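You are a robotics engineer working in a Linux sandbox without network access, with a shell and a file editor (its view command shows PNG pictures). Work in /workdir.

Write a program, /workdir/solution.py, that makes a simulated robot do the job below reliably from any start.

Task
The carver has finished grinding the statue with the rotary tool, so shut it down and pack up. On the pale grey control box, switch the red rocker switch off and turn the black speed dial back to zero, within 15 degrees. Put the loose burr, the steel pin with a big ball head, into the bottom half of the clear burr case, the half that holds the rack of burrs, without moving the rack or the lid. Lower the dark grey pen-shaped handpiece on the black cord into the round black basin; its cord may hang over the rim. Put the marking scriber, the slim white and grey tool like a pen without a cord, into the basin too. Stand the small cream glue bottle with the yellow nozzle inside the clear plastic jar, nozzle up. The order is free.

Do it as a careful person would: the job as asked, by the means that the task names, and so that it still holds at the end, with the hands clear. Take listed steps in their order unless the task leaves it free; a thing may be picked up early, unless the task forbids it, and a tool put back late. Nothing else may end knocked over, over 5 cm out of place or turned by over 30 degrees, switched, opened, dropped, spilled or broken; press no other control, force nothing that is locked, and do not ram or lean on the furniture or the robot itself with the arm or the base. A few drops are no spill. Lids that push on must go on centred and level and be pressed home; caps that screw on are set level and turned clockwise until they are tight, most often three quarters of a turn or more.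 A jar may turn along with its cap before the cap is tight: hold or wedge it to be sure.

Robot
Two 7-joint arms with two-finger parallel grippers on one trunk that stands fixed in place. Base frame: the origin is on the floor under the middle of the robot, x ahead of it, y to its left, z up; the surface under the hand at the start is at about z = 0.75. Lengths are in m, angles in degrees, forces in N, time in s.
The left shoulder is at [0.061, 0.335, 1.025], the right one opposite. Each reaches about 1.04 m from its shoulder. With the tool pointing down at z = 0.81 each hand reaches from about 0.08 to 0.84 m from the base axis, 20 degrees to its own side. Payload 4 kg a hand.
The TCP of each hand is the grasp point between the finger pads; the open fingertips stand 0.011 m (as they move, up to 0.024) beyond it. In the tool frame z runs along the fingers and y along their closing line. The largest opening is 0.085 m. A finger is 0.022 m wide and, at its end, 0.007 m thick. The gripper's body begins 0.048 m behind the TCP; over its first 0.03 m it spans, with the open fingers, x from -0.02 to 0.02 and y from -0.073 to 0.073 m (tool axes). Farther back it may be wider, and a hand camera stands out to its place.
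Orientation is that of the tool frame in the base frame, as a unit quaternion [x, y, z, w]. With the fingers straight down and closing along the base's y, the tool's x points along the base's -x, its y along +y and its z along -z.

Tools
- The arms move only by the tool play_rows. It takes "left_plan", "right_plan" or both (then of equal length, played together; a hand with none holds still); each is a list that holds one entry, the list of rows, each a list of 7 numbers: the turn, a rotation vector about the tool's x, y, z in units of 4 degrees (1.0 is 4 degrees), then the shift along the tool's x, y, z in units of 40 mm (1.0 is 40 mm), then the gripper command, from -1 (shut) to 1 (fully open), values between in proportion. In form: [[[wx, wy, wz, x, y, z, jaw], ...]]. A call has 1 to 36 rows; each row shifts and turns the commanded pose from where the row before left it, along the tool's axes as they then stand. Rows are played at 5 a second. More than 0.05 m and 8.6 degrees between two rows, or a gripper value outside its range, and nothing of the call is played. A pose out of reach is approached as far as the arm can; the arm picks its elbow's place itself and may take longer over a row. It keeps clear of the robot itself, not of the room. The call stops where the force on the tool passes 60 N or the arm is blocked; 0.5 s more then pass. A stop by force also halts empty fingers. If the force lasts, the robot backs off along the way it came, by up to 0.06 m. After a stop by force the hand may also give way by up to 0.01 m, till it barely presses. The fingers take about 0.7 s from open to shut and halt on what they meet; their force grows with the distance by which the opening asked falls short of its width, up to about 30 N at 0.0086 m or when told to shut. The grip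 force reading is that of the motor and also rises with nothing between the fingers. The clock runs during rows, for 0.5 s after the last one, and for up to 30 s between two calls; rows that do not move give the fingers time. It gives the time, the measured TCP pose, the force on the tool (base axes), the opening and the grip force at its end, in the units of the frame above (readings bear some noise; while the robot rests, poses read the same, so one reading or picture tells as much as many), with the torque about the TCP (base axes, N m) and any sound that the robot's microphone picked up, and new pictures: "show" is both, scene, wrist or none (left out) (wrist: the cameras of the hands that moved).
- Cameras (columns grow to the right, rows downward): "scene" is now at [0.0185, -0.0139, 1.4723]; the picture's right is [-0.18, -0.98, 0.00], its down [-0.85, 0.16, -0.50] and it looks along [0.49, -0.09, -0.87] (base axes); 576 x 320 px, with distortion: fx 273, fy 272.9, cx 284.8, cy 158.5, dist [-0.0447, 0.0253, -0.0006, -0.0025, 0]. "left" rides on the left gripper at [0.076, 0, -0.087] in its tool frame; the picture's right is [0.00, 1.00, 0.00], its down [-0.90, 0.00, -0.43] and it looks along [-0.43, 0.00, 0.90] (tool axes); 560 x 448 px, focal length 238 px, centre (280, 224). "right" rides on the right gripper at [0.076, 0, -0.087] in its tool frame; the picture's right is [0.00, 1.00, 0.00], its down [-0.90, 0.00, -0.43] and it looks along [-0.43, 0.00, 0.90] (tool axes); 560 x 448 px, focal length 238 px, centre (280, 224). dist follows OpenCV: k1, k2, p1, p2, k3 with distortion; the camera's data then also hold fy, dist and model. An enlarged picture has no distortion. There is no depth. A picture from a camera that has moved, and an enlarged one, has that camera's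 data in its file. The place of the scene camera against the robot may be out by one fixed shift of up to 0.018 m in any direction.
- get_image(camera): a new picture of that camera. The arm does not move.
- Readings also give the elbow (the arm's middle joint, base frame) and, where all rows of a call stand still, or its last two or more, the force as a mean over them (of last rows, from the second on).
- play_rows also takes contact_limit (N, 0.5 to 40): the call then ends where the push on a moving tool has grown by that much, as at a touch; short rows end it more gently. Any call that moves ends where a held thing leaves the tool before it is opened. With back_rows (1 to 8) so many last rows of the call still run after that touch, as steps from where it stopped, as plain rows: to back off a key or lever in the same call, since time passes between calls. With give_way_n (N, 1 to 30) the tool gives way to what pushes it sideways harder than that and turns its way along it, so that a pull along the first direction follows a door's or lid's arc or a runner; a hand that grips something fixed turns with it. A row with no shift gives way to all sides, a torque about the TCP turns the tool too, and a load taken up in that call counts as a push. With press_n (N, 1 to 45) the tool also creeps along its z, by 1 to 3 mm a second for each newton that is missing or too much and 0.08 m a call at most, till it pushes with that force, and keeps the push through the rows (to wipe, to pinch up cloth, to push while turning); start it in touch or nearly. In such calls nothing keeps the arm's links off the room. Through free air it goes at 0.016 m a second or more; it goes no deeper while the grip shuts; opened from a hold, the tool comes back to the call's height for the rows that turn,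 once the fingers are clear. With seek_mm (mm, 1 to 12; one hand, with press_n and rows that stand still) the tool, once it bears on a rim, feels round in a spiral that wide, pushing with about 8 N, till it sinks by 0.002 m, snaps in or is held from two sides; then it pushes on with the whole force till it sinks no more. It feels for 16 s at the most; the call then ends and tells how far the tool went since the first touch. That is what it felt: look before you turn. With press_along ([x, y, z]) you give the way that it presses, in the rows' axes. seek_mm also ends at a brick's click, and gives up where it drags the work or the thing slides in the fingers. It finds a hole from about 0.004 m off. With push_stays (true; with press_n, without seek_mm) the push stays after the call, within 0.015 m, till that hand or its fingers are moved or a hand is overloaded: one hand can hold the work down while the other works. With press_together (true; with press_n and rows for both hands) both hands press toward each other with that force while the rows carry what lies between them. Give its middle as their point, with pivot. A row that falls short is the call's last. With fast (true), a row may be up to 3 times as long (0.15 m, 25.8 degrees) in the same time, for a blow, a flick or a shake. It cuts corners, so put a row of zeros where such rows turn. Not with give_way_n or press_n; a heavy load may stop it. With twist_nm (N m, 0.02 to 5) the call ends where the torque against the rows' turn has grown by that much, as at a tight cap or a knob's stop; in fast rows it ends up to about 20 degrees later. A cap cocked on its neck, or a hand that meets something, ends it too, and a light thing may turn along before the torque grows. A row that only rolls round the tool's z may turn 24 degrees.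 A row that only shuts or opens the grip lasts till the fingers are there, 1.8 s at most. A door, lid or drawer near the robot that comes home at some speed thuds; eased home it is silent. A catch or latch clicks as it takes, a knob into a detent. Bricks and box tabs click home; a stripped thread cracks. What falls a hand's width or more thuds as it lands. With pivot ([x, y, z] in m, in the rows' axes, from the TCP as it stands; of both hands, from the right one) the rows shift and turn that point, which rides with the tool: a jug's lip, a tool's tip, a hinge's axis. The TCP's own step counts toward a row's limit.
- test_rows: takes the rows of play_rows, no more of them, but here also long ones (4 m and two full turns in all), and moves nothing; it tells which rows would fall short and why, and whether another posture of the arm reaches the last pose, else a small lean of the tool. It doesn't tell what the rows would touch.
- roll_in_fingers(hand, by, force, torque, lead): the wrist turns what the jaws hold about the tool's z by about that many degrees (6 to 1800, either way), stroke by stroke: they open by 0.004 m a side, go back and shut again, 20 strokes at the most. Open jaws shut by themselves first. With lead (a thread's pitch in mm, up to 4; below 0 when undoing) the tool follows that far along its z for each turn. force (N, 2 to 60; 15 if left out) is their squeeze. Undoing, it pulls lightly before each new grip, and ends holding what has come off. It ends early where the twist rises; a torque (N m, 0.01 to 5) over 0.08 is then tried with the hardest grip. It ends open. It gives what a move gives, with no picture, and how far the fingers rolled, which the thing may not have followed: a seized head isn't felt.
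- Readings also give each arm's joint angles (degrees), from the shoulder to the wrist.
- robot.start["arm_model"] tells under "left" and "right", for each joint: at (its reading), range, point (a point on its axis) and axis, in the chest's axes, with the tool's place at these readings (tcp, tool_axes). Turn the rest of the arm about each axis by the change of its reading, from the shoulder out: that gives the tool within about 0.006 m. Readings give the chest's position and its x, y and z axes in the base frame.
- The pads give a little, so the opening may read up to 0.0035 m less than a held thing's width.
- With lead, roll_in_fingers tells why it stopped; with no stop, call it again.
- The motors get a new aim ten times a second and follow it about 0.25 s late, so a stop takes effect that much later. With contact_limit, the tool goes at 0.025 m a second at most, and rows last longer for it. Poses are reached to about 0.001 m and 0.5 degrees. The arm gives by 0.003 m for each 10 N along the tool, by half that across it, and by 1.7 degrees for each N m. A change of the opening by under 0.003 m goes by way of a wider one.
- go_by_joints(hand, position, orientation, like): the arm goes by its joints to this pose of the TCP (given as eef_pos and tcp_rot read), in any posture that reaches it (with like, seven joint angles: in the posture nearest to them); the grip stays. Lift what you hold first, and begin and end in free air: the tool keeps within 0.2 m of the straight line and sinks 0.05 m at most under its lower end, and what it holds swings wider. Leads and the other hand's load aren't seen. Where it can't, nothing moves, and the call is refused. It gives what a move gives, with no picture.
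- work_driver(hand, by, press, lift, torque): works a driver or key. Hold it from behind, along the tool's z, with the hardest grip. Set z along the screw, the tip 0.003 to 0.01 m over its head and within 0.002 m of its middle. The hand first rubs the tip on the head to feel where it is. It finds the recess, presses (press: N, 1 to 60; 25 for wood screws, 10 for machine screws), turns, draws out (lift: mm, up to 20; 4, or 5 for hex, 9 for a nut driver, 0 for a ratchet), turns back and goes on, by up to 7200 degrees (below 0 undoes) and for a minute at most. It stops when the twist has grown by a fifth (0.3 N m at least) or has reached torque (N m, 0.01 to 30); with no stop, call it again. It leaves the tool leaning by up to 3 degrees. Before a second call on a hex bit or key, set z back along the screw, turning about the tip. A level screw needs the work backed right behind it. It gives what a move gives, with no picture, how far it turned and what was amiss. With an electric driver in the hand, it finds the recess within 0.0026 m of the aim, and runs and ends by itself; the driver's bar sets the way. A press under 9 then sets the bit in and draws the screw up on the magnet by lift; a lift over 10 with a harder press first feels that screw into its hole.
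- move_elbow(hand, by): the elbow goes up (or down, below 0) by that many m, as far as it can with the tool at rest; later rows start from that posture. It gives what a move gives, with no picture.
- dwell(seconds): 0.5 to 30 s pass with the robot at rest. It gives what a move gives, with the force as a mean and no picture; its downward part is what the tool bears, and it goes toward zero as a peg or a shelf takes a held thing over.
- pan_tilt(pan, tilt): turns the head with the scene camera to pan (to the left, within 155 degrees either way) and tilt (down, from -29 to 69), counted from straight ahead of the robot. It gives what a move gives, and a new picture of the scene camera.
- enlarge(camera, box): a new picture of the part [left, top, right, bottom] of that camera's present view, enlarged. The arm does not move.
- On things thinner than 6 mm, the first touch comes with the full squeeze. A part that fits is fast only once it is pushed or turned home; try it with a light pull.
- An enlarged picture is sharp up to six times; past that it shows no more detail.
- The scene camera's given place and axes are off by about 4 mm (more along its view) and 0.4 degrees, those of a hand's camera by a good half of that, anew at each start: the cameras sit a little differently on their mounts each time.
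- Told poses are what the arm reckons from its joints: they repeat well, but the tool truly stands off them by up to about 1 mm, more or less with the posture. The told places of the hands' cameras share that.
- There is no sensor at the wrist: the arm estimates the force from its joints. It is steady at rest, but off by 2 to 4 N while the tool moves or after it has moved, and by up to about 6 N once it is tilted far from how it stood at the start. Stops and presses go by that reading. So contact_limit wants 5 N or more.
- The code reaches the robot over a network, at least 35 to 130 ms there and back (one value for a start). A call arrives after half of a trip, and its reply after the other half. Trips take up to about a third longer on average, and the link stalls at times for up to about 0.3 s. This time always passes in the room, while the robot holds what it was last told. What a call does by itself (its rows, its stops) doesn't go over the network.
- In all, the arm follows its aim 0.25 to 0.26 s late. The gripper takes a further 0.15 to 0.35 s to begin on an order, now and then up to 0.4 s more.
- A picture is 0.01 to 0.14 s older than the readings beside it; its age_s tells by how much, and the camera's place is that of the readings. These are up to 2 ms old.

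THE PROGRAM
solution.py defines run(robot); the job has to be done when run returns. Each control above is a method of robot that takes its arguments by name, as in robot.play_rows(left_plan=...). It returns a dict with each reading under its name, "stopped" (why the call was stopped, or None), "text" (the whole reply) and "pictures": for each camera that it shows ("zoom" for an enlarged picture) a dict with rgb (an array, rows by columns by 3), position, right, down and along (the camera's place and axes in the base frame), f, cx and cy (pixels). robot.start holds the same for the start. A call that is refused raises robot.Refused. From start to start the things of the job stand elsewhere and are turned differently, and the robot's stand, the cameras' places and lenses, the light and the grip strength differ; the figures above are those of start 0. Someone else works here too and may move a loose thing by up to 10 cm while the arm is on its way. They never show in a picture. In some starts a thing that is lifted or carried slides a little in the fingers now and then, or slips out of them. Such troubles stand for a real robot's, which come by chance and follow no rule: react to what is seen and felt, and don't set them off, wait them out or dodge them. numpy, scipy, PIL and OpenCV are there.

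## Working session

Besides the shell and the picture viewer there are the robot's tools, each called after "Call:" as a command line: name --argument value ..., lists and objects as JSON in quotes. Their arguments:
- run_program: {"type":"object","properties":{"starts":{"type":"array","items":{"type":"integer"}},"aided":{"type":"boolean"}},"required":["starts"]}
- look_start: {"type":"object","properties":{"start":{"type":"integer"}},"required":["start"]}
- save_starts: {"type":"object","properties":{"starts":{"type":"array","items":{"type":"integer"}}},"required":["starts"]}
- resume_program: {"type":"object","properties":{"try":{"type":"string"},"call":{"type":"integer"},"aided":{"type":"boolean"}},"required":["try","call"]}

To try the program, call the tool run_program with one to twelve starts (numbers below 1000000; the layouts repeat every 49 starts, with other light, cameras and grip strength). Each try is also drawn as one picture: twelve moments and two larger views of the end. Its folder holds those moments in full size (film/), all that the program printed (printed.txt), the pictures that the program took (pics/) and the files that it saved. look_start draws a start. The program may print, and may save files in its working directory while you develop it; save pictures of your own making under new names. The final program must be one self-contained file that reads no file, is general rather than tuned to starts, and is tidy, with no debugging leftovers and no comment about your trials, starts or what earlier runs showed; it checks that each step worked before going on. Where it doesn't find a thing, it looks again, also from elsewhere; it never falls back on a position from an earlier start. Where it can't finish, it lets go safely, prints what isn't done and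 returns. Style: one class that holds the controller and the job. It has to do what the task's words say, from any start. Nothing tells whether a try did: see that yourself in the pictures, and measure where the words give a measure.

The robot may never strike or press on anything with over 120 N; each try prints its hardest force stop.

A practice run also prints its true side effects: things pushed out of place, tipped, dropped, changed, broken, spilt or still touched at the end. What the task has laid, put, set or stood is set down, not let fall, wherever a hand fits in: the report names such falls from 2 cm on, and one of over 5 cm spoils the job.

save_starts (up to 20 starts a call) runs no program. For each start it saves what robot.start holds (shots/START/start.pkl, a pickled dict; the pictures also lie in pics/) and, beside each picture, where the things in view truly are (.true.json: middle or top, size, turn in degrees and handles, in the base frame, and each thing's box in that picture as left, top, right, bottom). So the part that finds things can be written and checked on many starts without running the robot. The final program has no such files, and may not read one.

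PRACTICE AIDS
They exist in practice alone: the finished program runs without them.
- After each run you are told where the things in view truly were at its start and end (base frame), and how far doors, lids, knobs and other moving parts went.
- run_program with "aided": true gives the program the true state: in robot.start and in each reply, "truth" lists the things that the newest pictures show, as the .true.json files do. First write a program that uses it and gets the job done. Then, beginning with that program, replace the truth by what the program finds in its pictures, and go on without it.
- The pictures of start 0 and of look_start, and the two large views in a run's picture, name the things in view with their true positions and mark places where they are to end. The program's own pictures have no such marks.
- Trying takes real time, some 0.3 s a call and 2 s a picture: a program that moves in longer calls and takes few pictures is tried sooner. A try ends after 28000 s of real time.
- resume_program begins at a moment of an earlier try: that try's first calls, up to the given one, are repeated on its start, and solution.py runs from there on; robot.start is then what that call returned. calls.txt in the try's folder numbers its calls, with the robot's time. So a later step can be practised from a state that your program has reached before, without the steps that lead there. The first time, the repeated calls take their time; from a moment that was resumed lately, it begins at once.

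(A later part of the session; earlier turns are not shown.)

```bash
cd /workdir && cat src/50_job.py; cat dev/debug.py; cat dev/build.sh
```

```text
# ---------------------------------------------------------------- the job

# Places from which to search the bench: hand, TCP, lean away from the robot. The first two of each
# hand take in most of it.
LOOKOUTS = [("right", (0.36, -0.25, 1.05), 0), ("right", (0.66, -0.28, 1.03), 25),
            ("left", (0.38, 0.28, 1.08), 0), ("left", (0.60, 0.22, 1.06), 10),
            ("right", (0.44, -0.42, 1.02), 0), ("left", (0.40, 0.06, 1.06), 0),
            ("left", (0.36, 0.50, 1.05), 0), ("right", (0.52, -0.12, 1.04), 10),
            ("right", (0.34, -0.55, 1.05), 0), ("left", (0.56, 0.36, 1.10), 0)]
FIRST_LOOKOUT = {"case": 0, "burr": 0, "control box": 1, "basin": 2, "jar": 2, "bottle": 2,
                 "fallen bottle": 2, "scriber": 3, "handpiece": 3}
PARKED = {"left": np.array([0.36, 0.46, 1.07]), "right": np.array([0.36, -0.50, 1.07])}
CRUISE = 0.93  # TCP height from which an empty hand may travel
ATTEMPTS = 5


class PackUp:
    """Drives the two arms through the job and checks each step. Mishaps raise RuntimeError."""

    def __init__(self, robot):
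        self.robot = robot
        self.readings = dict(robot.start)
        self.opening = {hand: FULL_OPENING for hand in SHOULDER}
        self.finger_fit = {hand: -np.linalg.norm(CAMERA_SHIFTS, axis=1) for hand in SHOULDER}
        self.holding = {hand: None for hand in SHOULDER}
        self.places = {}
        self.refused = {name: [] for name in CHORES}

    # ------------------------------------------------------------ moving

    def pose(self, hand):
        return (np.array(self.readings[hand + "_eef_pos"], float),
                Rotation.from_quat(self.readings[hand + "_tcp_rot"]).as_matrix())

    def width(self, hand):
        return self.readings[hand + "_grip_width"]

    def play(self, hand, poses, **options):
        """Leads the tool through the poses, one row each; tells why it was stopped, if it was."""
        jaw = float(np.clip(2 * self.opening[hand] / FULL_OPENING - 1, -1, 1))
        for first in range(0, len(poses), 36):
            rows, (position, R) = [], self.pose(hand)
            for target, turned in poses[first:first + 36]:
                spin = np.degrees(Rotation.from_matrix(R.T @ turned).as_rotvec())
                rows.append([*map(float, spin / 4), *map(float, (target - position) @ R / 0.04), jaw])
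                position, R = target, turned
            reply = self.robot.play_rows(**{hand + "_plan": [rows]}, **options)
            self.readings.update(reply)
            if reply["stopped"]:
                return reply["stopped"]
        return None

    def path(self, hand, corners, step):
        """Poses along straight stretches, turning the way that keeps the last joint off its stop."""
        position, R = self.pose(hand)
        yaw, lean = yaw_and_lean(R)
        roll = self.readings[hand + "_joint angles"][6] * (1 if hand == "right" else -1)
        easy = bearing_of_wrist(hand, (position, R)) + 180 + roll
        yaw, poses = easy + wrapped(yaw - easy), []
        for target, turned in corners:
            target = within_reach(hand, target, turned)
            new_yaw, new_lean = yaw_and_lean(turned)
            easy = bearing_of_wrist(hand, (target, turned)) + 180
            near = abs(wrapped(new_yaw - yaw)) < 20
            new_yaw = yaw + wrapped(new_yaw - yaw) if near else easy + wrapped(new_yaw - easy)
            angle = np.hypot(new_yaw - yaw, np.degrees(np.linalg.norm(new_lean - lean)))
            count = int(np.ceil(max(np.linalg.norm(target - position) / step, angle / 7, 1e-6)))
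            for part in np.arange(1, count + 1) / count:
                R = Rotation.from_rotvec(lean + part * (new_lean - lean)).as_matrix() @ leaning(yaw + part * (new_yaw - yaw))
                place = within_reach(hand, position + part * (target - position), R)
                before = poses[-1][0] if poses else self.pose(hand)[0]
                pieces = int(np.linalg.norm(place - before) / 0.048) + 1
                poses += [(before + (place - before) * k / pieces, R) for k in range(1, pieces + 1)]
            position, yaw, lean = target, new_yaw, new_lean
        return poses

    def move(self, hand, *corners, step=0.04, **options):
        poses = self.path(hand, corners, step)
        stopped = self.play(hand, poses + poses[-1:], **options)
        self.check_hold(hand)
        return stopped

    def shift(self, hand, offset, **options):
        position, R = self.pose(hand)
        return self.move(hand, (position + offset, R), **options)

    def travel(self, hand, goal, height=CRUISE, step=0.04):
        """Goes to a pose over the top of the things on the bench."""
        def raised(position, R):
            return np.append(position[:2], max(position[2], height)), R

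        here = self.pose(hand)
        corners = [goal] if apart(here[0], goal[0]) < 0.03 else [raised(*here), raised(*goal), goal]
        stopped = self.move(hand, *corners, step=step)
        if stopped:
            raise RuntimeError(f"the {hand} arm was stopped on its way")

    def feel_toward(self, hand, goal, step, limit=6):
        """Creeps toward a pose until something resists twice over; tells how far short it ended."""
        short = np.inf
        for _ in range(4):
            stopped = self.move(hand, goal, step=step, contact_limit=limit)
            before, short = short, np.linalg.norm(self.pose(hand)[0] - goal[0])
            if not stopped or short < 0.012 or before - short < 0.003:
                break
        return short

    def set_opening(self, hand, opening):
        self.opening[hand] = opening
        self.play(hand, [self.pose(hand)] * 2)

    def check_hold(self, hand):
        name = self.holding[hand]
        if name and not CHORES[name]["widths"][0] < self.width(hand) < CHORES[name]["widths"][1]:
            raise RuntimeError(f"the {name} isn't in the fingers")

    def park(self, hand):
        if apart(self.pose(hand)[0], PARKED[hand]) > 0.02:
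            self.travel(hand, (PARKED[hand], leaning(180)))

    def make_room(self, hand):
        self.park("left" if hand == "right" else "right")

    # ------------------------------------------------------------ seeing

    def view_of(self, hand, picture):
        """A picture with the camera's place corrected by where it has seen the fingertips."""
        shift = CAMERA_SHIFTS[np.argmax(self.finger_fit[hand])]
        position = picture["position"] + shift @ np.array([picture["right"], picture["down"], picture["along"]])
        return make_view({**picture, "position": position}, self.pose(hand), self.width(hand))

    def look(self, hand):
        reply = self.robot.get_image(camera=hand)
        self.readings.update(reply)
        picture = reply["pictures"][hand]
        if not self.holding[hand] and self.width(hand) > 0.01:
            self.finger_fit[hand] += fingertip_fit(make_view(picture), self.pose(hand), self.width(hand))
        return self.view_of(hand, picture)

    def close_up(self, hand, view, points):
        """An enlargement of the part of a view that shows the points."""
        columns, rows = project(view, points)
        height, width = view["rgb"].shape[:2]
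        half = np.clip(max(np.ptp(columns), np.ptp(rows) * width / height) * 0.62 + 8, width / 12, width / 2)
        if half > 0.36 * width:
            return view
        half = np.array([half, half * height / width])
        middle = np.clip([(columns.min() + columns.max()) / 2, (rows.min() + rows.max()) / 2], half, [width, height] - half)
        reply = self.robot.enlarge(camera=hand, box=[int(round(v)) for v in (*(middle - half), *(middle + half))])
        return self.view_of(hand, reply["pictures"]["zoom"])

    def spot(self, hand, view, name, centre, radius):
        """Seeks a thing round a place in a view; gives its pose and the picture that shows it, or None."""
        shape = SHAPES[name]
        rough = [best_fit(view, shape, pose) for pose in candidates(view, shape, centre, radius, 5)]
        for pose, score in sorted(rough, key=lambda fit: -fit[1])[:3]:
            if score > shape["mark"] - 0.08:
                points = np.vstack([clue["rows"][:, :3] for clue in shape["clues"]])
                closer = self.close_up(hand, view, pose[0] + points @ pose[1].T)
                pose, score = best_fit(closer, shape, pose)
                if score > shape["mark"]:
                    return pose, closer
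        return None

    def search(self, lookout, names):
        """Looks down from a lookout and notes the places of those of the things that it shows."""
        hand, position, lean = lookout
        self.make_room(hand)
        self.opening[hand] = FULL_OPENING
        self.travel(hand, (np.array(position), leaning(180, lean)))
        view = self.look(hand)
        for name in names:
            found = self.spot(hand, view, name, np.append(view["position"][:2], BENCH), 0.32)
            if found:
                self.places[name] = found[0]

    def survey(self):
        for number in (2, 3, 0, 1):
            self.search(LOOKOUTS[number], [name for name, first in FIRST_LOOKOUT.items()
                                           if first == number and name != "fallen bottle"])

    def find(self, *names, near=None):
        """Searches the bench, nearest lookout first, until one of the things is seen; gives its name."""
        near = LOOKOUTS[FIRST_LOOKOUT[names[0]]][1] if near is None else near
        lookouts = sorted(LOOKOUTS, key=lambda lookout: apart(lookout[1], near))
        while not any(name in self.places for name in names):
            if not lookouts:
                raise RuntimeError(f"the {names[0]} can't be found")
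            self.search(lookouts.pop(0), names)
        return next(name for name in names if name in self.places)

    def spot_again(self, hand, name, radius=0.13):
        """Takes a new look at a thing from where the hand is; gives the picture, or None if it's gone."""
        centre = np.append(self.places[name][0][:2], BENCH)
        found = self.spot(hand, self.look(hand), name, centre, radius)
        if found:
            self.places[name] = found[0]
        return found and found[1]

    # ------------------------------------------------------------ the control box

    def inspect_box(self, back):
        """Looks at the control box from `back` in front of its dial, or else from near there."""
        self.find("control box")
        self.make_room("right")
        for offset in ([-back, -0.01, 0.2], [-back - 0.02, 0.04, 0.24], [-back, -0.06, 0.24]):
            position, R = compose(self.places["control box"], (np.array(offset), leaning(180, 25)))
            self.travel("right", (position, R))
            view = self.spot_again("right", "control box")
            if view:
                return view
        del self.places["control box"]
        raise RuntimeError("the control box isn't where it was")

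    def is_off(self):
        return not display_lit(self.inspect_box(0.19), self.places["control box"])

    def press_rocker(self):
        """Presses the rocker's near end down with the edge of the shut fingertips."""
        self.opening["right"] = 0.0
        self.inspect_box(0.07)
        options = []
        for lean in (15, 25, 35):
            R = leaning(180, lean)
            tip = ROCKER + [-0.008, 0, 0] - R @ np.array([-0.010, 0, 0.0235])
            options.append(compose(self.places["control box"], (tip, R)))
        position, R = min(options, key=lambda pose: strain("right", pose) + abs(pose[1][2, 2] + 0.9))
        self.move("right", (position + 0.06 * UP, R), (position + 0.025 * UP, R))
        self.move("right", (position, R), step=0.002, contact_limit=8)
        self.shift("right", 0.05 * UP)

    def dial_setting(self):
        """How far the dial stands from zero."""
        self.opening["right"] = 0.055
        view = self.inspect_box(0.05)
        box_pose = self.places["control box"]
        view = self.close_up("right", self.look("right"), box_pose[0] + disc((0, 0, DIAL_TOP), 0.022))
        return (DIAL_ZERO - pointer_heading(view, box_pose) + 45) % 360 - 45

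    def is_at_zero(self):
        self.setting = self.dial_setting()
        return abs(self.setting) < 8

    def turn_dial(self):
        """Turns the dial counter-clockwise, stroke by stroke, until it meets its stop."""
        def stroke(lean, middle):
            R = leaning(180 + middle + swings, lean, middle + swings)
            pads = (DIAL_GRIP + 0.0002 * max(lean - 25, 0)) * UP
            return compose(self.places["control box"], (pads - 0.014 * R[:, :, 2], R))

        swings = np.arange(-30, 31, 3)
        choice = min(itertools.product((20, 25, 30, 35), (0, -10, 10, -20, 20)),
                     key=lambda option: strain("right", stroke(*option)).max() + 0.01 * option[0])
        poses = list(zip(*stroke(*choice)))
        position, R = poses[0]
        for _ in range(int(self.setting + 15) // int(np.ptp(swings)) + 1):
            self.move("right", (position + 0.04 * UP, R))
            if self.feel_toward("right", (position, R), 0.006, limit=8) > 0.005:
                raise RuntimeError("the fingers didn't get round the dial")
            self.set_opening("right", 0.03)
            if not 0.033 < self.width("right") < 0.042:
                raise RuntimeError("the fingers missed the dial")
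            at_stop = self.play("right", poses[1:], twist_nm=0.4)
            self.set_opening("right", 0.055)
            self.shift("right", 0.04 * UP)
            if at_stop:
                return

    # ------------------------------------------------------------ packing

    def bulk(self, *left_out):
        points = [position + BULK[name] @ R.T for name, (position, R) in self.places.items() if name not in left_out]
        return np.vstack(points + [np.empty((0, 3))])

    def rests(self, name):
        job = CHORES[name]
        place = self.places[job["target"]]
        cord = heading_of(self.places.get("control box", (place[0] + unit(0),))[0] - place[0])
        return free_rests(job, job["rests"](place, cord), self.bulk(name, job["target"]))

    def plan_grasp(self, name, hands):
        plans = {hand: best_grasp(hand, CHORES[name], self.places[name], self.rests(name), self.bulk(name),
                                  self.refused[name]) for hand in hands}
        usual = LOOKOUTS[FIRST_LOOKOUT[name]][0]
        hand = min(plans, key=lambda hand: plans[hand][0] + 2 * (hand != usual))
        if plans[hand][0] > 40:
            raise RuntimeError(f"the {name} can't be got at")
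        return hand, plans[hand][1]

    def hover_over(self, name):
        """Brings an open hand over a thing until a fresh look shows it there; gives hand and grasp."""
        for _ in range(4):
            hand, grasp = self.plan_grasp(name, SHOULDER)
            position, R = compose(self.places[name], grasp)
            self.make_room(hand)
            self.opening[hand] = CHORES[name]["opening"]
            self.travel(hand, (position - 0.12 * R[:, 2], R))
            if not self.spot_again(hand, name):
                del self.places[name]
                raise RuntimeError(f"the {name} isn't where it was")
            now, turned = compose(self.places[name], grasp)
            if apart(now, position) < 0.008 and np.linalg.norm(turned - R) < 0.2:
                return hand, grasp
        raise RuntimeError(f"the {name} keeps moving")

    def pick(self, name):
        """Takes a thing off the bench; gives the hand and the grasp."""
        job = CHORES[name]
        hand, grasp = self.hover_over(name)
        position, R = compose(self.places[name], grasp)
        self.move(hand, (position - 0.08 * R[:, 2], R), step=0.02)
        on_bench = name == "burr"
        goal = position - 0.003 * on_bench * UP
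        self.feel_toward(hand, (position - 0.012 * R[:, 2], R), 0.008)
        if self.feel_toward(hand, (goal, R), 0.003, limit=5) > 0.006:
            self.refused[name].append(grasp[1])
            raise RuntimeError(f"something is in the way of taking the {name}")
        self.set_opening(hand, 0.0)
        self.holding[hand] = name
        grasp = centred(compose(inverse(self.places[name]), self.pose(hand)))
        self.shift(hand, job["carry"] * UP, step=0.015)
        return hand, grasp

    def set_down(self, hand, name, grasp):
        """Carries the held thing to its place, lowers it until it rests and lets go."""
        job, target = CHORES[name], CHORES[name]["target"]
        height = self.pose(hand)[0][2]
        for _ in range(3):
            position, R = best_rest(hand, job, grasp, self.rests(name), self.bulk(name))[1]
            before = self.places[target][0]
            aside = np.append(position[:2] - 0.05 * normalised(R[:2, 0]), height + 0.02)
            self.travel(hand, (aside, R), height, step=0.025)
            if target == name or self.spot_again(hand, target) and apart(self.places[target][0], before) < 0.02:
                break
        else:
            raise RuntimeError(f"the {target} isn't where it was")
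        position, R = best_rest(hand, job, grasp, self.rests(name), self.bulk(name))[1]
        hovering = name == "burr"
        way_in = R[:, 2] / -R[2, 2] if hovering else -UP
        self.move(hand, (position - max(height - position[2], 0.06) * way_in, R), step=0.025)
        self.feel_toward(hand, (position - 0.02 * way_in, R), 0.008)
        short = self.feel_toward(hand, (position + (0 if hovering else 0.015) * way_in, R), 0.003, limit=5)
        self.holding[hand] = None
        self.set_opening(hand, job["release"])
        self.places[name] = compose(self.pose(hand), inverse(grasp))
        self.shift(hand, -0.1 * way_in, step=0.012)

    def stow(self, name):
        self.find(CHORES[name]["target"])
        self.find(name)
        self.set_down(*(lambda hand, grasp: (hand, name, grasp))(*self.pick(name)))

    def recover(self):
        for hand in SHOULDER:
            self.holding[hand] = None

    def run(self):
        self.survey()
        for _ in range(3):
            if self.is_off():
                break
            self.press_rocker()
        for _ in range(3):
            if self.is_at_zero():
                break
            self.turn_dial()
        for name in ("burr", "scriber", "handpiece", "bottle"):
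            for _ in range(3):
                try:
                    self.stow(name)
                    self.after(name)
                    break
                except (RuntimeError, self.robot.Refused) as trouble:
                    print(trouble)
                    self.recover()
                    self.places.pop(name, None)
        self.park("left")
        self.park("right")

    def after(self, name):
        hand = LOOKOUTS[FIRST_LOOKOUT[name]][0]
        target = self.places[CHORES[name]["target"]]
        self.opening[hand] = 0.06
        self.travel(hand, (np.append(target[0][:2] - [0.04, 0], 0.96), leaning(180)))
        self.spot_again(hand, CHORES[name]["target"])


def run(robot):
    PackUp(robot).run()


# ---- DEV ONLY
import time as _t, pickle as _pk, traceback as _tb
_log = open('log.txt', 'w'); _T = {}; _seen = []; _t0 = _t.time()
_NAME={'control box':'speed dial','burr':'round burr','case':'burr case_top','handpiece':'rotary handpiece','scriber':'marking scriber','bottle':'glue bottle','fallen bottle':'glue bottle','jar':'plastic jar','basin':'black rubber basin_top'}
def _p(*a): print(*a, file=_log, flush=True)
def _note(rep):
    for t in rep.get('truth') or []: _T[t['name'] + ('_top' if 'top' in t else '')] = t
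class _Proxy:
    def __init__(s, r): s._r = r; s.start = r.start; s.Refused = r.Refused; s.n = 0; _note(r.start)
    def __getattr__(s, k):
        def f(**kw):
            rep = getattr(s._r, k)(**kw); s.n += 1; _note(rep)
            if k == 'play_rows':
                h = 'left' if 'left_plan' in kw else 'right'; R = Rotation.from_quat(rep[h+'_tcp_rot']).as_matrix(); y, l = yaw_and_lean(R)
                extra = [x for x in rep['text'].split('\n') if not x.startswith(('left_','right_','time_s','chest','head','left j','right j','stopped in'))]
                _p(f"  #{s.n} t={rep['time_s']} {h[0]}{len(kw[h+'_plan'][0])} {np.round(rep[h+'_eef_pos'],4).tolist()} y{y:.0f} l{np.degrees(np.linalg.norm(l)):.0f} F{rep[h+'_wrist_force']} w{rep[h+'_grip_width']} g{rep[h+'_grasp_force']} q{np.round(rep[h+'_joint angles']).astype(int).tolist()}", str(rep['stopped'] or '')[:130], *extra)
            else: _p(f"  #{s.n} {k} {kw}"[:100])
            return rep
        return f
def _wrap(name):
    old = getattr(PackUp, name)
    def new(s, *a, **k):
        _p(f">{name}", *[x for x in a if isinstance(x, (str, int, float))], f"[{_t.time()-_t0:.0f}s]")
        try: r = old(s, *a, **k)
        except Exception as e:
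            _p(f"!{name} {type(e).__name__} {e}"); raise
        if isinstance(r, (bool, float, str, np.bool_)): _p(f"<{name} {r}")
        return r
    setattr(PackUp, name, new)
for _n in [n for n in vars(PackUp) if not n.startswith('_') and n not in ('pose','width','play','path','move','shift','travel','check_hold','view_of','look','close_up','spot','bulk','rests','park','make_room','set_opening','run','search','plan_grasp') and callable(getattr(PackUp,n))]: _wrap(_n)
_old_fit = best_fit; _fits = []
def best_fit(view, shape, pose, *a, **k):
    r = _old_fit(view, shape, pose, *a, **k); _fits.append((view['f'] > 240, r[1], r[0])); return r
_old_spot = PackUp.spot
def _spot(s, hand, view, name, centre, radius, *a, **k):
    _fits.clear(); r = _old_spot(s, hand, view, name, centre, radius, *a, **k)
    t = _T.get(_NAME.get(name.split(' in ')[0])); c = np.array(t.get('centre', t.get('top'))) if t else None
    txt = ' '.join(f"{'z' if z else ''}{sc:.2f}{'*' if t and apart(p[0], c) < 0.012 else ''}" for z, sc, p in _fits)
    _p(f"  SPOT {name} #{s.robot.n} [{txt}]", (f"at {np.round(r[0][0],4).tolist()} h{heading_of(r[0][1][:,0]):.0f}" + (f" err {np.round((r[0][0]-c)[:2]*1000,1).tolist()}" if t else '')) if r else 'NONE', 'cal', np.round(CAMERA_SHIFTS[s.finger_fit[hand].argmax()]*1000,1).tolist())
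    _seen.append(dict(n=s.robot.n, name=name, hand=hand, tool=s.pose(hand), width=s.width(hand), held=s.holding[hand], centre=centre, radius=radius, found=r and r[0], truth=dict(_T), places=dict(s.places),
        pic={k: view[k] for k in ('rgb','position','right','down','along','f','cx','cy')}, zoom=r and {k: r[1][k] for k in ('rgb','position','right','down','along','f','cx','cy')}))
    return r
PackUp.spot = _spot
_run = run
def run(robot):
    try: _run(_Proxy(robot))
    except Exception:
        _p(_tb.format_exc()); print(_tb.format_exc()[-400:])
    _pk.dump(_seen, open('seen.pkl', 'wb'))
#!/bin/bash
cd /workdir
python3 - "$@" <<'PY'
import glob,sys
s='\n\n\n'.join(open(f).read().strip('\n') for f in sorted(glob.glob('src/*.py')))+'\n'
if 'dev' in sys.argv: s+=open('dev/debug.py').read()
for a in sys.argv[1:]:
    if a.endswith('.py'): s+=open(a).read()
open('solution.py','w').write(s); compile(s,'solution.py','exec'); print(len(s.split('\n')),'lines')
PY
```

```bash
cd /workdir && ls runs | tail -12; ls runs/010_start49 runs/010_start49/pics | head -60; cut -c1-230 runs/010_start49/log.txt | grep -v 'get_image\|enlarge' | sed -n 1,200p
```

```text
009_start4
009_start40
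009_start45
009_start7
010_start49
010_start50
010_start58
010_start61
010_start62
010_start81
010_start89
010_start94
runs/010_start49:
calls.txt
film
film.png
log.txt
pics
printed.txt
seen.pkl
solution.py

runs/010_start49/pics:
000_left.json
000_left.png
000_right.json
000_right.png
000_scene.json
000_scene.png
005_left.json
005_left.png
006_zoom.json
006_zoom.png
007_zoom.json
007_zoom.png
008_zoom.json
008_zoom.png
010_left.json
010_left.png
011_zoom.json
011_zoom.png
012_zoom.json
012_zoom.png
017_right.json
017_right.png
018_zoom.json
018_zoom.png
019_zoom.json
019_zoom.png
022_right.json
022_right.png
023_zoom.json
023_zoom.png
026_right.json
026_right.png
027_zoom.json
027_zoom.png
029_right.json
029_right.png
030_zoom.json
030_zoom.png
037_right.json
037_right.png
038_zoom.json
038_zoom.png
040_right.json
040_right.png
041_zoom.json
041_zoom.png
047_right.json
047_right.png
048_zoom.json
>survey [0s]
  #1 t=6.4 r29 [0.3605, -0.5004, 1.0695] y180 l0 F[0.2, 0.6, 0.5] w0.0853 g0.1 q[-73, 10, -51, 95, 8, 79, 21] 
  #2 t=12.8 l29 [0.3803, 0.2804, 1.0814] y180 l0 F[-0.9, 0.5, 0.7] w0.0853 g0.0 q[9, 2, 1, 98, 0, 80, -8] 
  SPOT basin #4 [0.91* 0.88* 0.80* 0.65* z0.90*] at [0.3378, -0.0129, 0.75] h0 err [-2.2, -2.9] cal [0.0, 0.0, 0.0]
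  SPOT jar #5 [0.97* z0.97*] at [0.3987, 0.2672, 0.75] h0 err [-1.3, -2.8] cal [0.0, 0.0, 0.0]
  SPOT bottle #6 [0.89* z0.94*] at [0.2295, 0.2244, 0.75] h0 err [-3.5, -3.6] cal [0.0, 0.0, 0.0]
  #7 t=15.9 l9 [0.6005, 0.2188, 1.0582] y-180 l10 F[-1.7, -0.7, -0.9] w0.0853 g0.1 q[13, 27, 1, 70, 2, 74, -13] 
  SPOT scriber #9 [0.93* 0.62 0.45 0.69* 0.51 z0.96*] at [0.5062, 0.2118, 0.75] h98 err [0.2, -1.2] cal [-2.0, -2.0, -1.5]
  SPOT handpiece #10 [0.84* 0.56* 0.45 0.43 0.38 z0.75*] at [0.6757, 0.2291, 0.75] h35 err [-0.3, -1.9] cal [-2.0, -2.0, -1.5]
  #11 t=21.2 l12 [0.3599, 0.4606, 1.0714] y180 l0 F[-0.8, -0.4, 0.0] w0.0853 g0.0 q[-13, 2, 11, 100, 0, 78, 25] 
  #12 t=23.9 r10 [0.3595, -0.2494, 1.0497] y180 l0 F[1.3, -1.3, -0.7] w0.0853 g0.0 q[-48, 6, -68, 104, 6, 74, -22] 
  SPOT case #14 [0.91* 0.61 0.57 0.68* 0.67 z0.90*] at [0.3031, -0.294, 0.75] h-4 err [3.1, -3.0] cal [0.0, 0.0, 0.0]
  SPOT burr #15 [0.96* 0.80 0.76 0.85 0.73 z0.96*] at [0.3887, -0.3933, 0.75] h2 err [2.7, -3.3] cal [0.0, 0.0, 0.0]
  #16 t=35.1 r11 [0.6609, -0.2806, 1.0299] y180 l25 F[0.3, -1.0, 1.4] w0.0853 g0.1 q[-24, 33, -50, 82, 39, 55, -33] 
  SPOT control box #18 [0.88* 0.54* 0.42 0.50* 0.35 z0.88*] at [0.8003, -0.351, 0.75] h0 err [1.3, -1.0] cal [-2.0, 2.4, 3.0]
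>is_off [92s]
>inspect_box 0.19 [92s]
>find control box [92s]
<find control box
  #19 t=38.6 r7 [0.6105, -0.3602, 0.9502] y-180 l25 F[1.3, 0.0, 3.9] w0.0853 g0.0 q[-38, 32, -50, 102, 43, 37, -32] 
>spot_again right control box [97s]
  SPOT control box #21 [0.83* 0.43* 0.39 0.73* 0.41* z0.77*] at [0.8, -0.3505, 0.75] h-1 err [1.0, -0.5] cal [-2.4, 2.4, 3.0]
<is_off False
>press_rocker [102s]
>inspect_box 0.07 [102s]
>find control box [102s]
<find control box
  #22 t=42.0 r6 [0.7295, -0.3594, 0.949] y179 l25 F[0.7, -0.2, 2.4] w0.0 g32.4 q[-27, 45, -46, 76, 44, 49, -28] 
>spot_again right control box [109s]
  SPOT control box #24 [0.88* 0.39 0.34 0.43* 0.38* z0.87*] at [0.8005, -0.3498, 0.75] h-0 err [1.5, 0.2] cal [-2.4, 2.4, 3.0]
  #25 t=44.0 r4 [0.7311, -0.3161, 0.8892] y-180 l25 F[-0.8, 1.2, 2.3] w0.0 g32.0 q[-21, 48, -42, 81, 50, 42, -36] 
  #26 t=47.0 r14 [0.7315, -0.3165, 0.8743] y180 l25 F[0.2, 0.3, 4.1] w0.0 g29.7 q[-20, 49, -40, 82, 51, 40, -38] stopped in row 12 (right hand): the force on the tool changed by as much as was asked; the commanded pose now lies on
  #27 t=48.2 r3 [0.7309, -0.3161, 0.9247] y180 l25 F[0.8, 1.6, 2.6] w0.0 g31.7 q[-21, 46, -43, 78, 47, 46, -33] 
>is_off [127s]
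>inspect_box 0.19 [127s]
>find control box [127s]
<find control box
  #28 t=50.2 r7 [0.6104, -0.3592, 0.9493] y179 l25 F[0.5, 0.8, 1.7] w0.0 g32.1 q[-37, 32, -49, 101, 43, 37, -34] 
>spot_again right control box [131s]
  SPOT control box #30 [0.82* 0.46* 0.75* 0.59* 0.38* z0.77*] at [0.7997, -0.3503, 0.75] h-1 err [0.7, -0.3] cal [-2.4, 2.4, 3.0]
<is_off False
>press_rocker [135s]
>inspect_box 0.07 [135s]
>find control box [135s]
<find control box
  #31 t=52.7 r6 [0.7297, -0.3581, 0.9498] y179 l25 F[0.2, 0.0, 1.7] w0.0 g32.0 q[-27, 45, -46, 76, 44, 49, -28] 
>spot_again right control box [138s]
  SPOT control box #33 [0.87* 0.67* 0.65* 0.33 z0.85*] at [0.8002, -0.3498, 0.75] h-0 err [1.2, 0.2] cal [-2.4, 2.4, 3.0]
  #34 t=54.7 r4 [0.7303, -0.3151, 0.8897] y179 l25 F[1.7, -0.4, 2.4] w0.0 g32.2 q[-20, 48, -41, 81, 50, 42, -37] 
  #35 t=57.8 r14 [0.732, -0.3151, 0.8736] y179 l25 F[-0.3, 0.5, 2.8] w0.0 g32.3 q[-20, 49, -40, 82, 51, 40, -38] stopped in row 12 (right hand): the force on the tool changed by as much as was asked; the commanded pose now lies on
  #36 t=59.1 r3 [0.731, -0.3151, 0.9239] y180 l25 F[0.2, 0.3, 1.5] w0.0 g32.1 q[-21, 46, -43, 78, 46, 46, -34] 
>is_off [154s]
>inspect_box 0.19 [154s]
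>find control box [154s]
<find control box
  #37 t=61.1 r7 [0.6104, -0.359, 0.9496] y179 l25 F[1.2, -0.9, 3.1] w0.0 g32.3 q[-36, 32, -48, 101, 42, 38, -32] 
>spot_again right control box [157s]
  SPOT control box #39 [0.83* 0.59* 0.39 0.68* 0.46* z0.71*] at [0.8015, -0.3497, 0.75] h-0 err [2.5, 0.3] cal [-2.4, 2.4, 3.0]
<is_off True
>is_at_zero [161s]
>dial_setting [161s]
>inspect_box 0.05 [161s]
>find control box [161s]
<find control box
  #40 t=64.5 r7 [0.7508, -0.3589, 0.9501] y180 l25 F[1.2, 1.0, 1.8] w0.0555 g0.0 q[-25, 48, -46, 71, 44, 51, -25] 
>spot_again right control box [166s]
  SPOT control box #42 [0.75* 0.54* z0.66*] NONE cal [-2.4, 2.4, 3.0]
  #43 t=66.7 r5 [0.7322, -0.3098, 0.9903] y180 l25 F[0.6, -0.6, 2.5] w0.0555 g0.1 q[-21, 43, -47, 72, 43, 55, -29] 
>spot_again right control box [173s]
  SPOT control box #45 [0.89* 0.71* 0.40 0.57* z0.80*] at [0.8002, -0.35, 0.75] h0 err [1.2, 0.0] cal [-2.4, 2.4, 3.0]
<dial_setting 148.80423323064738
<is_at_zero False
>turn_dial [180s]
  #48 t=69.5 r6 [0.7954, -0.3474, 0.907] y150 l20 F[1.4, 0.0, 0.9] w0.0555 g0.0 q[-8, 57, -32, 50, 43, 66, -51] 
>feel_toward right 0.006 [184s]
  #49 t=71.9 r8 [0.7967, -0.3475, 0.8669] y150 l20 F[0.9, 0.7, 1.7] w0.0555 g0.0 q[-9, 60, -32, 52, 45, 61, -53] 
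<feel_toward 0.0007377008602759701
  #50 t=73.5 r2 [0.7961, -0.3484, 0.8676] y150 l20 F[0.7, -1.9, 2.1] w0.0376 g29.1 q[-9, 60, -32, 52, 45, 61, -53] 
  #51 t=78.1 r20 [0.7963, -0.3512, 0.8671] y-150 l20 F[-1.4, 2.7, 2.5] w0.0376 g28.9 q[-24, 66, -55, 51, 44, 62, 16] 
  #52 t=79.5 r2 [0.7965, -0.3524, 0.867] y-150 l20 F[0.3, -0.7, 2.6] w0.0548 g0.1 q[-24, 66, -55, 51, 44, 62, 16] 
  #53 t=80.7 r3 [0.7966, -0.3529, 0.9072] y-150 l20 F[1.7, -0.2, 0.3] w0.0548 g0.0 q[-23, 64, -55, 47, 42, 67, 17] 
  #54 t=83.5 r10 [0.796, -0.3473, 0.9074] y150 l20 F[0.6, 0.0, 2.0] w0.0548 g0.0 q[-9, 58, -34, 49, 44, 66, -51] 
>feel_toward right 0.006 [217s]
  #55 t=85.9 r8 [0.7958, -0.3481, 0.8666] y150 l20 F[1.4, -0.2, 2.5] w0.0548 g0.1 q[-9, 60, -34, 53, 46, 62, -54] 
<feel_toward 0.000771917866331459
  #56 t=87.8 r2 [0.7958, -0.3484, 0.8669] y150 l20 F[3.0, 0.0, 2.7] w0.0376 g31.4 q[-9, 60, -34, 52, 46, 62, -54] 
  #57 t=92.4 r20 [0.7959, -0.3516, 0.8664] y-150 l20 F[-0.2, 2.5, 3.3] w0.0376 g31.0 q[-24, 66, -56, 51, 45, 62, 16] 
  #58 t=93.8 r2 [0.7964, -0.3533, 0.8668] y-150 l20 F[1.4, -0.5, 2.6] w0.0548 g0.0 q[-24, 66, -56, 51, 45, 62, 16] 
  #59 t=95.0 r3 [0.7957, -0.3522, 0.9068] y-150 l20 F[0.3, -1.6, 2.7] w0.0548 g0.0 q[-24, 64, -58, 48, 44, 67, 16] 
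  #60 t=97.8 r11 [0.7966, -0.3483, 0.9071] y150 l20 F[1.4, -0.8, 2.0] w0.0548 g0.0 q[-9, 59, -37, 48, 47, 68, -52] 
>feel_toward right 0.006 [249s]
  #61 t=100.2 r8 [0.7958, -0.348, 0.867] y150 l20 F[0.8, 0.4, 3.0] w0.0548 g0.0 q[-10, 60, -35, 52, 48, 63, -54] 
<feel_toward 0.00047255930974963864
  #62 t=102.3 r2 [0.7956, -0.3483, 0.8672] y150 l20 F[2.6, -2.1, 0.7] w0.0372 g31.5 q[-10, 60, -35, 53, 48, 62, -55] 
  #63 t=105.3 r20 [0.7952, -0.35, 0.867] y-180 l20 F[0.9, -3.2, 3.7] w0.0376 g31.0 q[-19, 61, -46, 57, 48, 57, -22] stopped in row 12 (right hand): the torque grew by the amount asked; the commanded pose is now the measured one
  #64 t=106.7 r2 [0.7952, -0.3499, 0.867] y-180 l20 F[2.6, 0.2, 2.4] w0.0548 g0.1 q[-19, 61, -46, 57, 48, 57, -22] 
  #65 t=107.9 r3 [0.7951, -0.3497, 0.9072] y-180 l20 F[0.7, 0.0, 1.9] w0.0548 g0.2 q[-19, 59, -47, 54, 46, 62, -20] 
>is_at_zero [271s]
>dial_setting [271s]
>inspect_box 0.05 [271s]
>find control box [271s]
<find control box
  #66 t=109.5 r5 [0.7498, -0.3596, 0.9497] y-180 l25 F[0.9, 1.3, 2.1] w0.0548 g0.0 q[-26, 49, -49, 71, 47, 53, -26] 
>spot_again right control box [274s]
  SPOT control box #68 [0.75* z0.59*] NONE cal [-2.4, 2.4, 3.0]
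  #69 t=111.7 r5 [0.7306, -0.3103, 0.9902] y-180 l25 F[1.2, 0.1, 1.9] w0.0548 g0.1 q[-22, 44, -49, 72, 45, 55, -30] 
>spot_again right control box [280s]
  SPOT control box #71 [0.90* 0.73* 0.39 0.70* z0.81*] at [0.8002, -0.3502, 0.75] h-0 err [1.2, -0.2] cal [-2.4, 2.4, 3.0]
<dial_setting 0.8426080223018175
<is_at_zero True
>stow burr [286s]
>find case [286s]
<find case
>find burr [286s]
<find burr
>pick burr [286s]
>hover_over burr [286s]
  #74 t=117.3 r12 [0.3864, -0.3924, 0.8944] y-179 l0 F[2.4, -0.6, -0.1] w0.0136 g0.0 q[-56, 28, -61, 119, 32, 51, -22] 
>spot_again right burr [296s]
  SPOT burr #76 [0.98* 0.62 0.60* 0.62 0.54 z0.99*] at [0.3857, -0.39, 0.75] h1 err [-0.3, 0.0] cal [-2.4, 2.4, 3.0]
  #77 t=119.7 r4 [0.384, -0.3899, 0.8552] y-179 l0 F[1.1, -0.5, 1.6] w0.0136 g0.1 q[-51, 32, -55, 123, 38, 44, -27] 
>feel_toward right 0.008 [302s]
  #78 t=123.2 r10 [0.3836, -0.3899, 0.7868] y-178 l0 F[1.0, -0.1, 1.2] w0.0136 g0.1 q[-42, 39, -43, 127, 50, 34, -38] 
<feel_toward 0.0003998181706829499
>feel_toward right 0.003 [306s]
  #79 t=125.1 r7 [0.3831, -0.39, 0.7746] y-179 l0 F[1.4, -0.2, 0.3] w0.0136 g0.0 q[-39, 40, -40, 127, 53, 31, -41] stopped in row 7 (right hand): the force on the tool changed by as much as was asked; the commanded pose now lies o
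<feel_toward 0.003222958302419653
  #80 t=126.5 r2 [0.3831, -0.39, 0.7746] y-179 l0 F[1.5, -0.3, -0.1] w0.0027 g34.7 q[-39, 40, -40, 127, 53, 31, -41] 
  #81 t=128.5 r7 [0.3831, -0.3906, 0.8597] y-179 l0 F[1.3, 0.7, 0.6] w0.0027 g34.6 q[-51, 31, -55, 122, 37, 45, -27] 
>set_down right burr [320s]
  #82 t=131.5 r11 [0.2528, -0.2598, 0.8797] y176 l26 F[0.0, 0.9, 0.1] w0.0027 g34.4 q[7, 26, -50, 130, 36, 64, -87] 
>spot_again right case [330s]
  SPOT case #84 [0.95* 0.68 0.73* 0.59 0.55 z0.94*] at [0.3014, -0.2916, 0.75] h-4 err [1.4, -0.6] cal [-2.4, 2.4, 3.0]
  #85 t=134.0 r4 [0.3036, -0.227, 0.8588] y176 l26 F[0.8, 0.3, 0.2] w0.0027 g33.9 q[11, 34, -45, 121, 40, 66, -87] 
>feel_toward right 0.008 [340s]
  #86 t=137.1 r8 [0.3014, -0.2519, 0.81] y176 l26 F[1.5, 1.5, -0.9] w0.0027 g34.2 q[12, 39, -40, 127, 48, 58, -93] 
<feel_toward 0.0007243575141048308
>feel_toward right 0.003 [348s]
  #87 t=139.5 r9 [0.3012, -0.2619, 0.7891] y176 l26 F[0.5, 0.7, 1.3] w0.0027 g34.6 q[12, 42, -37, 129, 52, 54, -96] 
<feel_toward 0.0004464842914968557
  #88 t=141.0 r2 [0.3012, -0.262, 0.789] y176 l26 F[1.2, 0.3, 0.3] w0.0072 g0.1 q[12, 42, -37, 129, 52, 54, -96] 
  #89 t=143.8 r11 [0.3042, -0.2119, 0.8898] y176 l26 F[1.8, 0.6, -1.1] w0.0072 g0.0 q[11, 32, -48, 117, 36, 71, -84] 
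>after burr [366s]
  #90 t=146.9 r8 [0.2616, -0.2918, 0.9598] y-180 l0 F[2.3, 0.3, -0.4] w0.0596 g0.1 q[-41, -10, -43, 130, -8, 58, 3] 
>spot_again right case [370s]
  SPOT case #92 [0.91* 0.71 0.66* 0.59* 0.60 z0.88*] at [0.3006, -0.2915, 0.75] h-4 err [0.6, -0.5] cal [-2.4, 2.4, 3.0]
>stow scriber [376s]
>find basin [376s]
<find basin
>find scriber [376s]
<find scriber
>pick scriber [376s]
>hover_over scriber [376s]
  #93 t=150.9 r10 [0.359, -0.5003, 1.0698] y180 l0 F[1.3, -0.2, 0.9] w0.0596 g0.2 q[-50, 6, -22, 96, 2, 78, 27] 
  #94 t=155.2 l15 [0.511, 0.1803, 0.8948] y98 l0 F[-0.8, 1.0, 0.3] w0.0452 g0.0 q[10, 32, -13, 93, 8, 56, 56] 
>spot_again left scriber [386s]
  SPOT scriber #96 [0.95* 0.46 0.41 0.50* 0.37 z0.96*] at [0.5067, 0.2141, 0.75] h98 err [0.7, 1.1] cal [-2.0, -2.0, -1.5]
  #97 t=157.4 l4 [0.5104, 0.1821, 0.8546] y98 l0 F[0.5, 1.1, 0.8] w0.0452 g0.1 q[10, 35, -12, 96, 9, 49, 56] 
>feel_toward left 0.008 [393s]
  #98 t=160.9 l10 [0.5116, 0.1822, 0.7873] y98 l0 F[-1.1, 0.8, 0.6] w0.0452 g0.0 q[11, 42, -11, 99, 11, 40, 54] 
<feel_toward 0.0007877685706369871
>feel_toward left 0.003 [400s]
  #99 t=162.7 l6 [0.5112, 0.1828, 0.7746] y98 l0 F[-1.0, 0.8, -0.1] w0.0452 g0.0 q[11, 43, -10, 100, 12, 38, 54] 
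<feel_toward 0.0004498379867520606
  #100 t=164.3 l2 [0.5113, 0.1829, 0.7747] y98 l0 F[-1.4, 0.8, 0.5] w0.0176 g39.7 q[11, 43, -10, 100, 12, 37, 54] 
  #101 t=166.7 l9 [0.5118, 0.1827, 0.8899] y98 l0 F[-0.8, -0.6, -0.2] w0.0176 g39.7 q[9, 32, -13, 94, 9, 54, 56] 
>set_down left scriber [411s]
  #102 t=169.9 l13 [0.3408, 0.022, 0.9108] y144 l0 F[0.4, 1.0, 0.2] w0.0176 g39.7 q[44, 24, -5, 104, 3, 53, -15] 
>spot_again left basin [417s]
  SPOT basin #103 [0.79* 0.79* 0.44 0.38 0.79*] at [0.3403, -0.0111, 0.75] h0 err [0.3, -1.1] cal [-2.0, -2.0, -1.5]
  #104 t=171.6 l4 [0.3835, -0.0068, 0.8898] y143 l0 F[-0.6, 1.1, 0.8] w0.0176 g39.5 q[44, 31, -3, 96, 2, 53, -12] 
>feel_toward left 0.008 [425s]
  #105 t=176.0 l13 [0.3835, -0.0052, 0.7982] y144 l1 F[0.5, 0.0, 0.9] w0.0176 g39.6 q[45, 39, -2, 101, 3, 39, -13] 
<feel_toward 0.0007592869015098042
>feel_toward left 0.003 [435s]
  #106 t=178.3 l13 [0.3824, -0.0057, 0.7787] y143 l0 F[-1.3, 0.5, 2.0] w0.0176 g40.1 q[44, 42, -3, 102, 3, 37, -12] stopped in row 9 (left hand): the force on the tool changed by as much as was asked; the commanded pose now lies o
  #107 t=179.4 l7 [0.3824, -0.0056, 0.7787] y143 l0 F[-1.2, -0.5, 2.4] w0.0176 g40.1 q[44, 42, -3, 102, 3, 37, -12] stopped in row 3 (left hand): the force on the tool changed by as much as was asked; the commanded pose now lies o
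<feel_toward 0.015042792365163793
  #108 t=180.8 l2 [0.3824, -0.0056, 0.7787] y143 l0 F[-0.9, -0.8, 2.0] w0.0304 g0.1 q[44, 42, -3, 102, 3, 37, -12] 
  #109 t=183.4 l10 [0.3824, -0.0061, 0.8788] y143 l0 F[-1.1, 0.4, -0.7] w0.0304 g0.1 q[44, 32, -4, 97, 3, 52, -12] 
>after scriber [450s]
  #110 t=186.0 l10 [0.3, -0.0113, 0.9594] y-180 l0 F[-0.7, -0.4, 0.3] w0.0604 g0.0 q[57, 20, 3, 99, -1, 61, -54] 
>spot_again left basin [454s]
  SPOT basin #111 [0.82* 0.66* 0.70* 0.62* 0.40 0.82*] at [0.3392, -0.0118, 0.75] h0 err [-0.8, -1.8] cal [-2.0, -2.0, -1.5]
>stow handpiece [456s]
>find basin [456s]
<find basin
>find handpiece [456s]
<find handpiece
>pick handpiece [456s]
>hover_over handpiece [456s]
  #112 t=192.1 l24 [0.6265, 0.1919, 0.8922] y35 l12 F[-0.2, 0.6, -0.8] w0.0552 g0.0 q[8, 42, -19, 79, 27, 57, 109] 
>spot_again left handpiece [467s]
  SPOT handpiece #113 [0.49* 0.38 0.36 0.36 0.27] NONE cal [-2.0, -2.0, -1.5]
!hover_over RuntimeError the handpiece isn't where it was
!pick RuntimeError the handpiece isn't where it was
!stow RuntimeError the handpiece isn't where it was
>recover [470s]
>stow handpiece [470s]
>find basin [470s]
```

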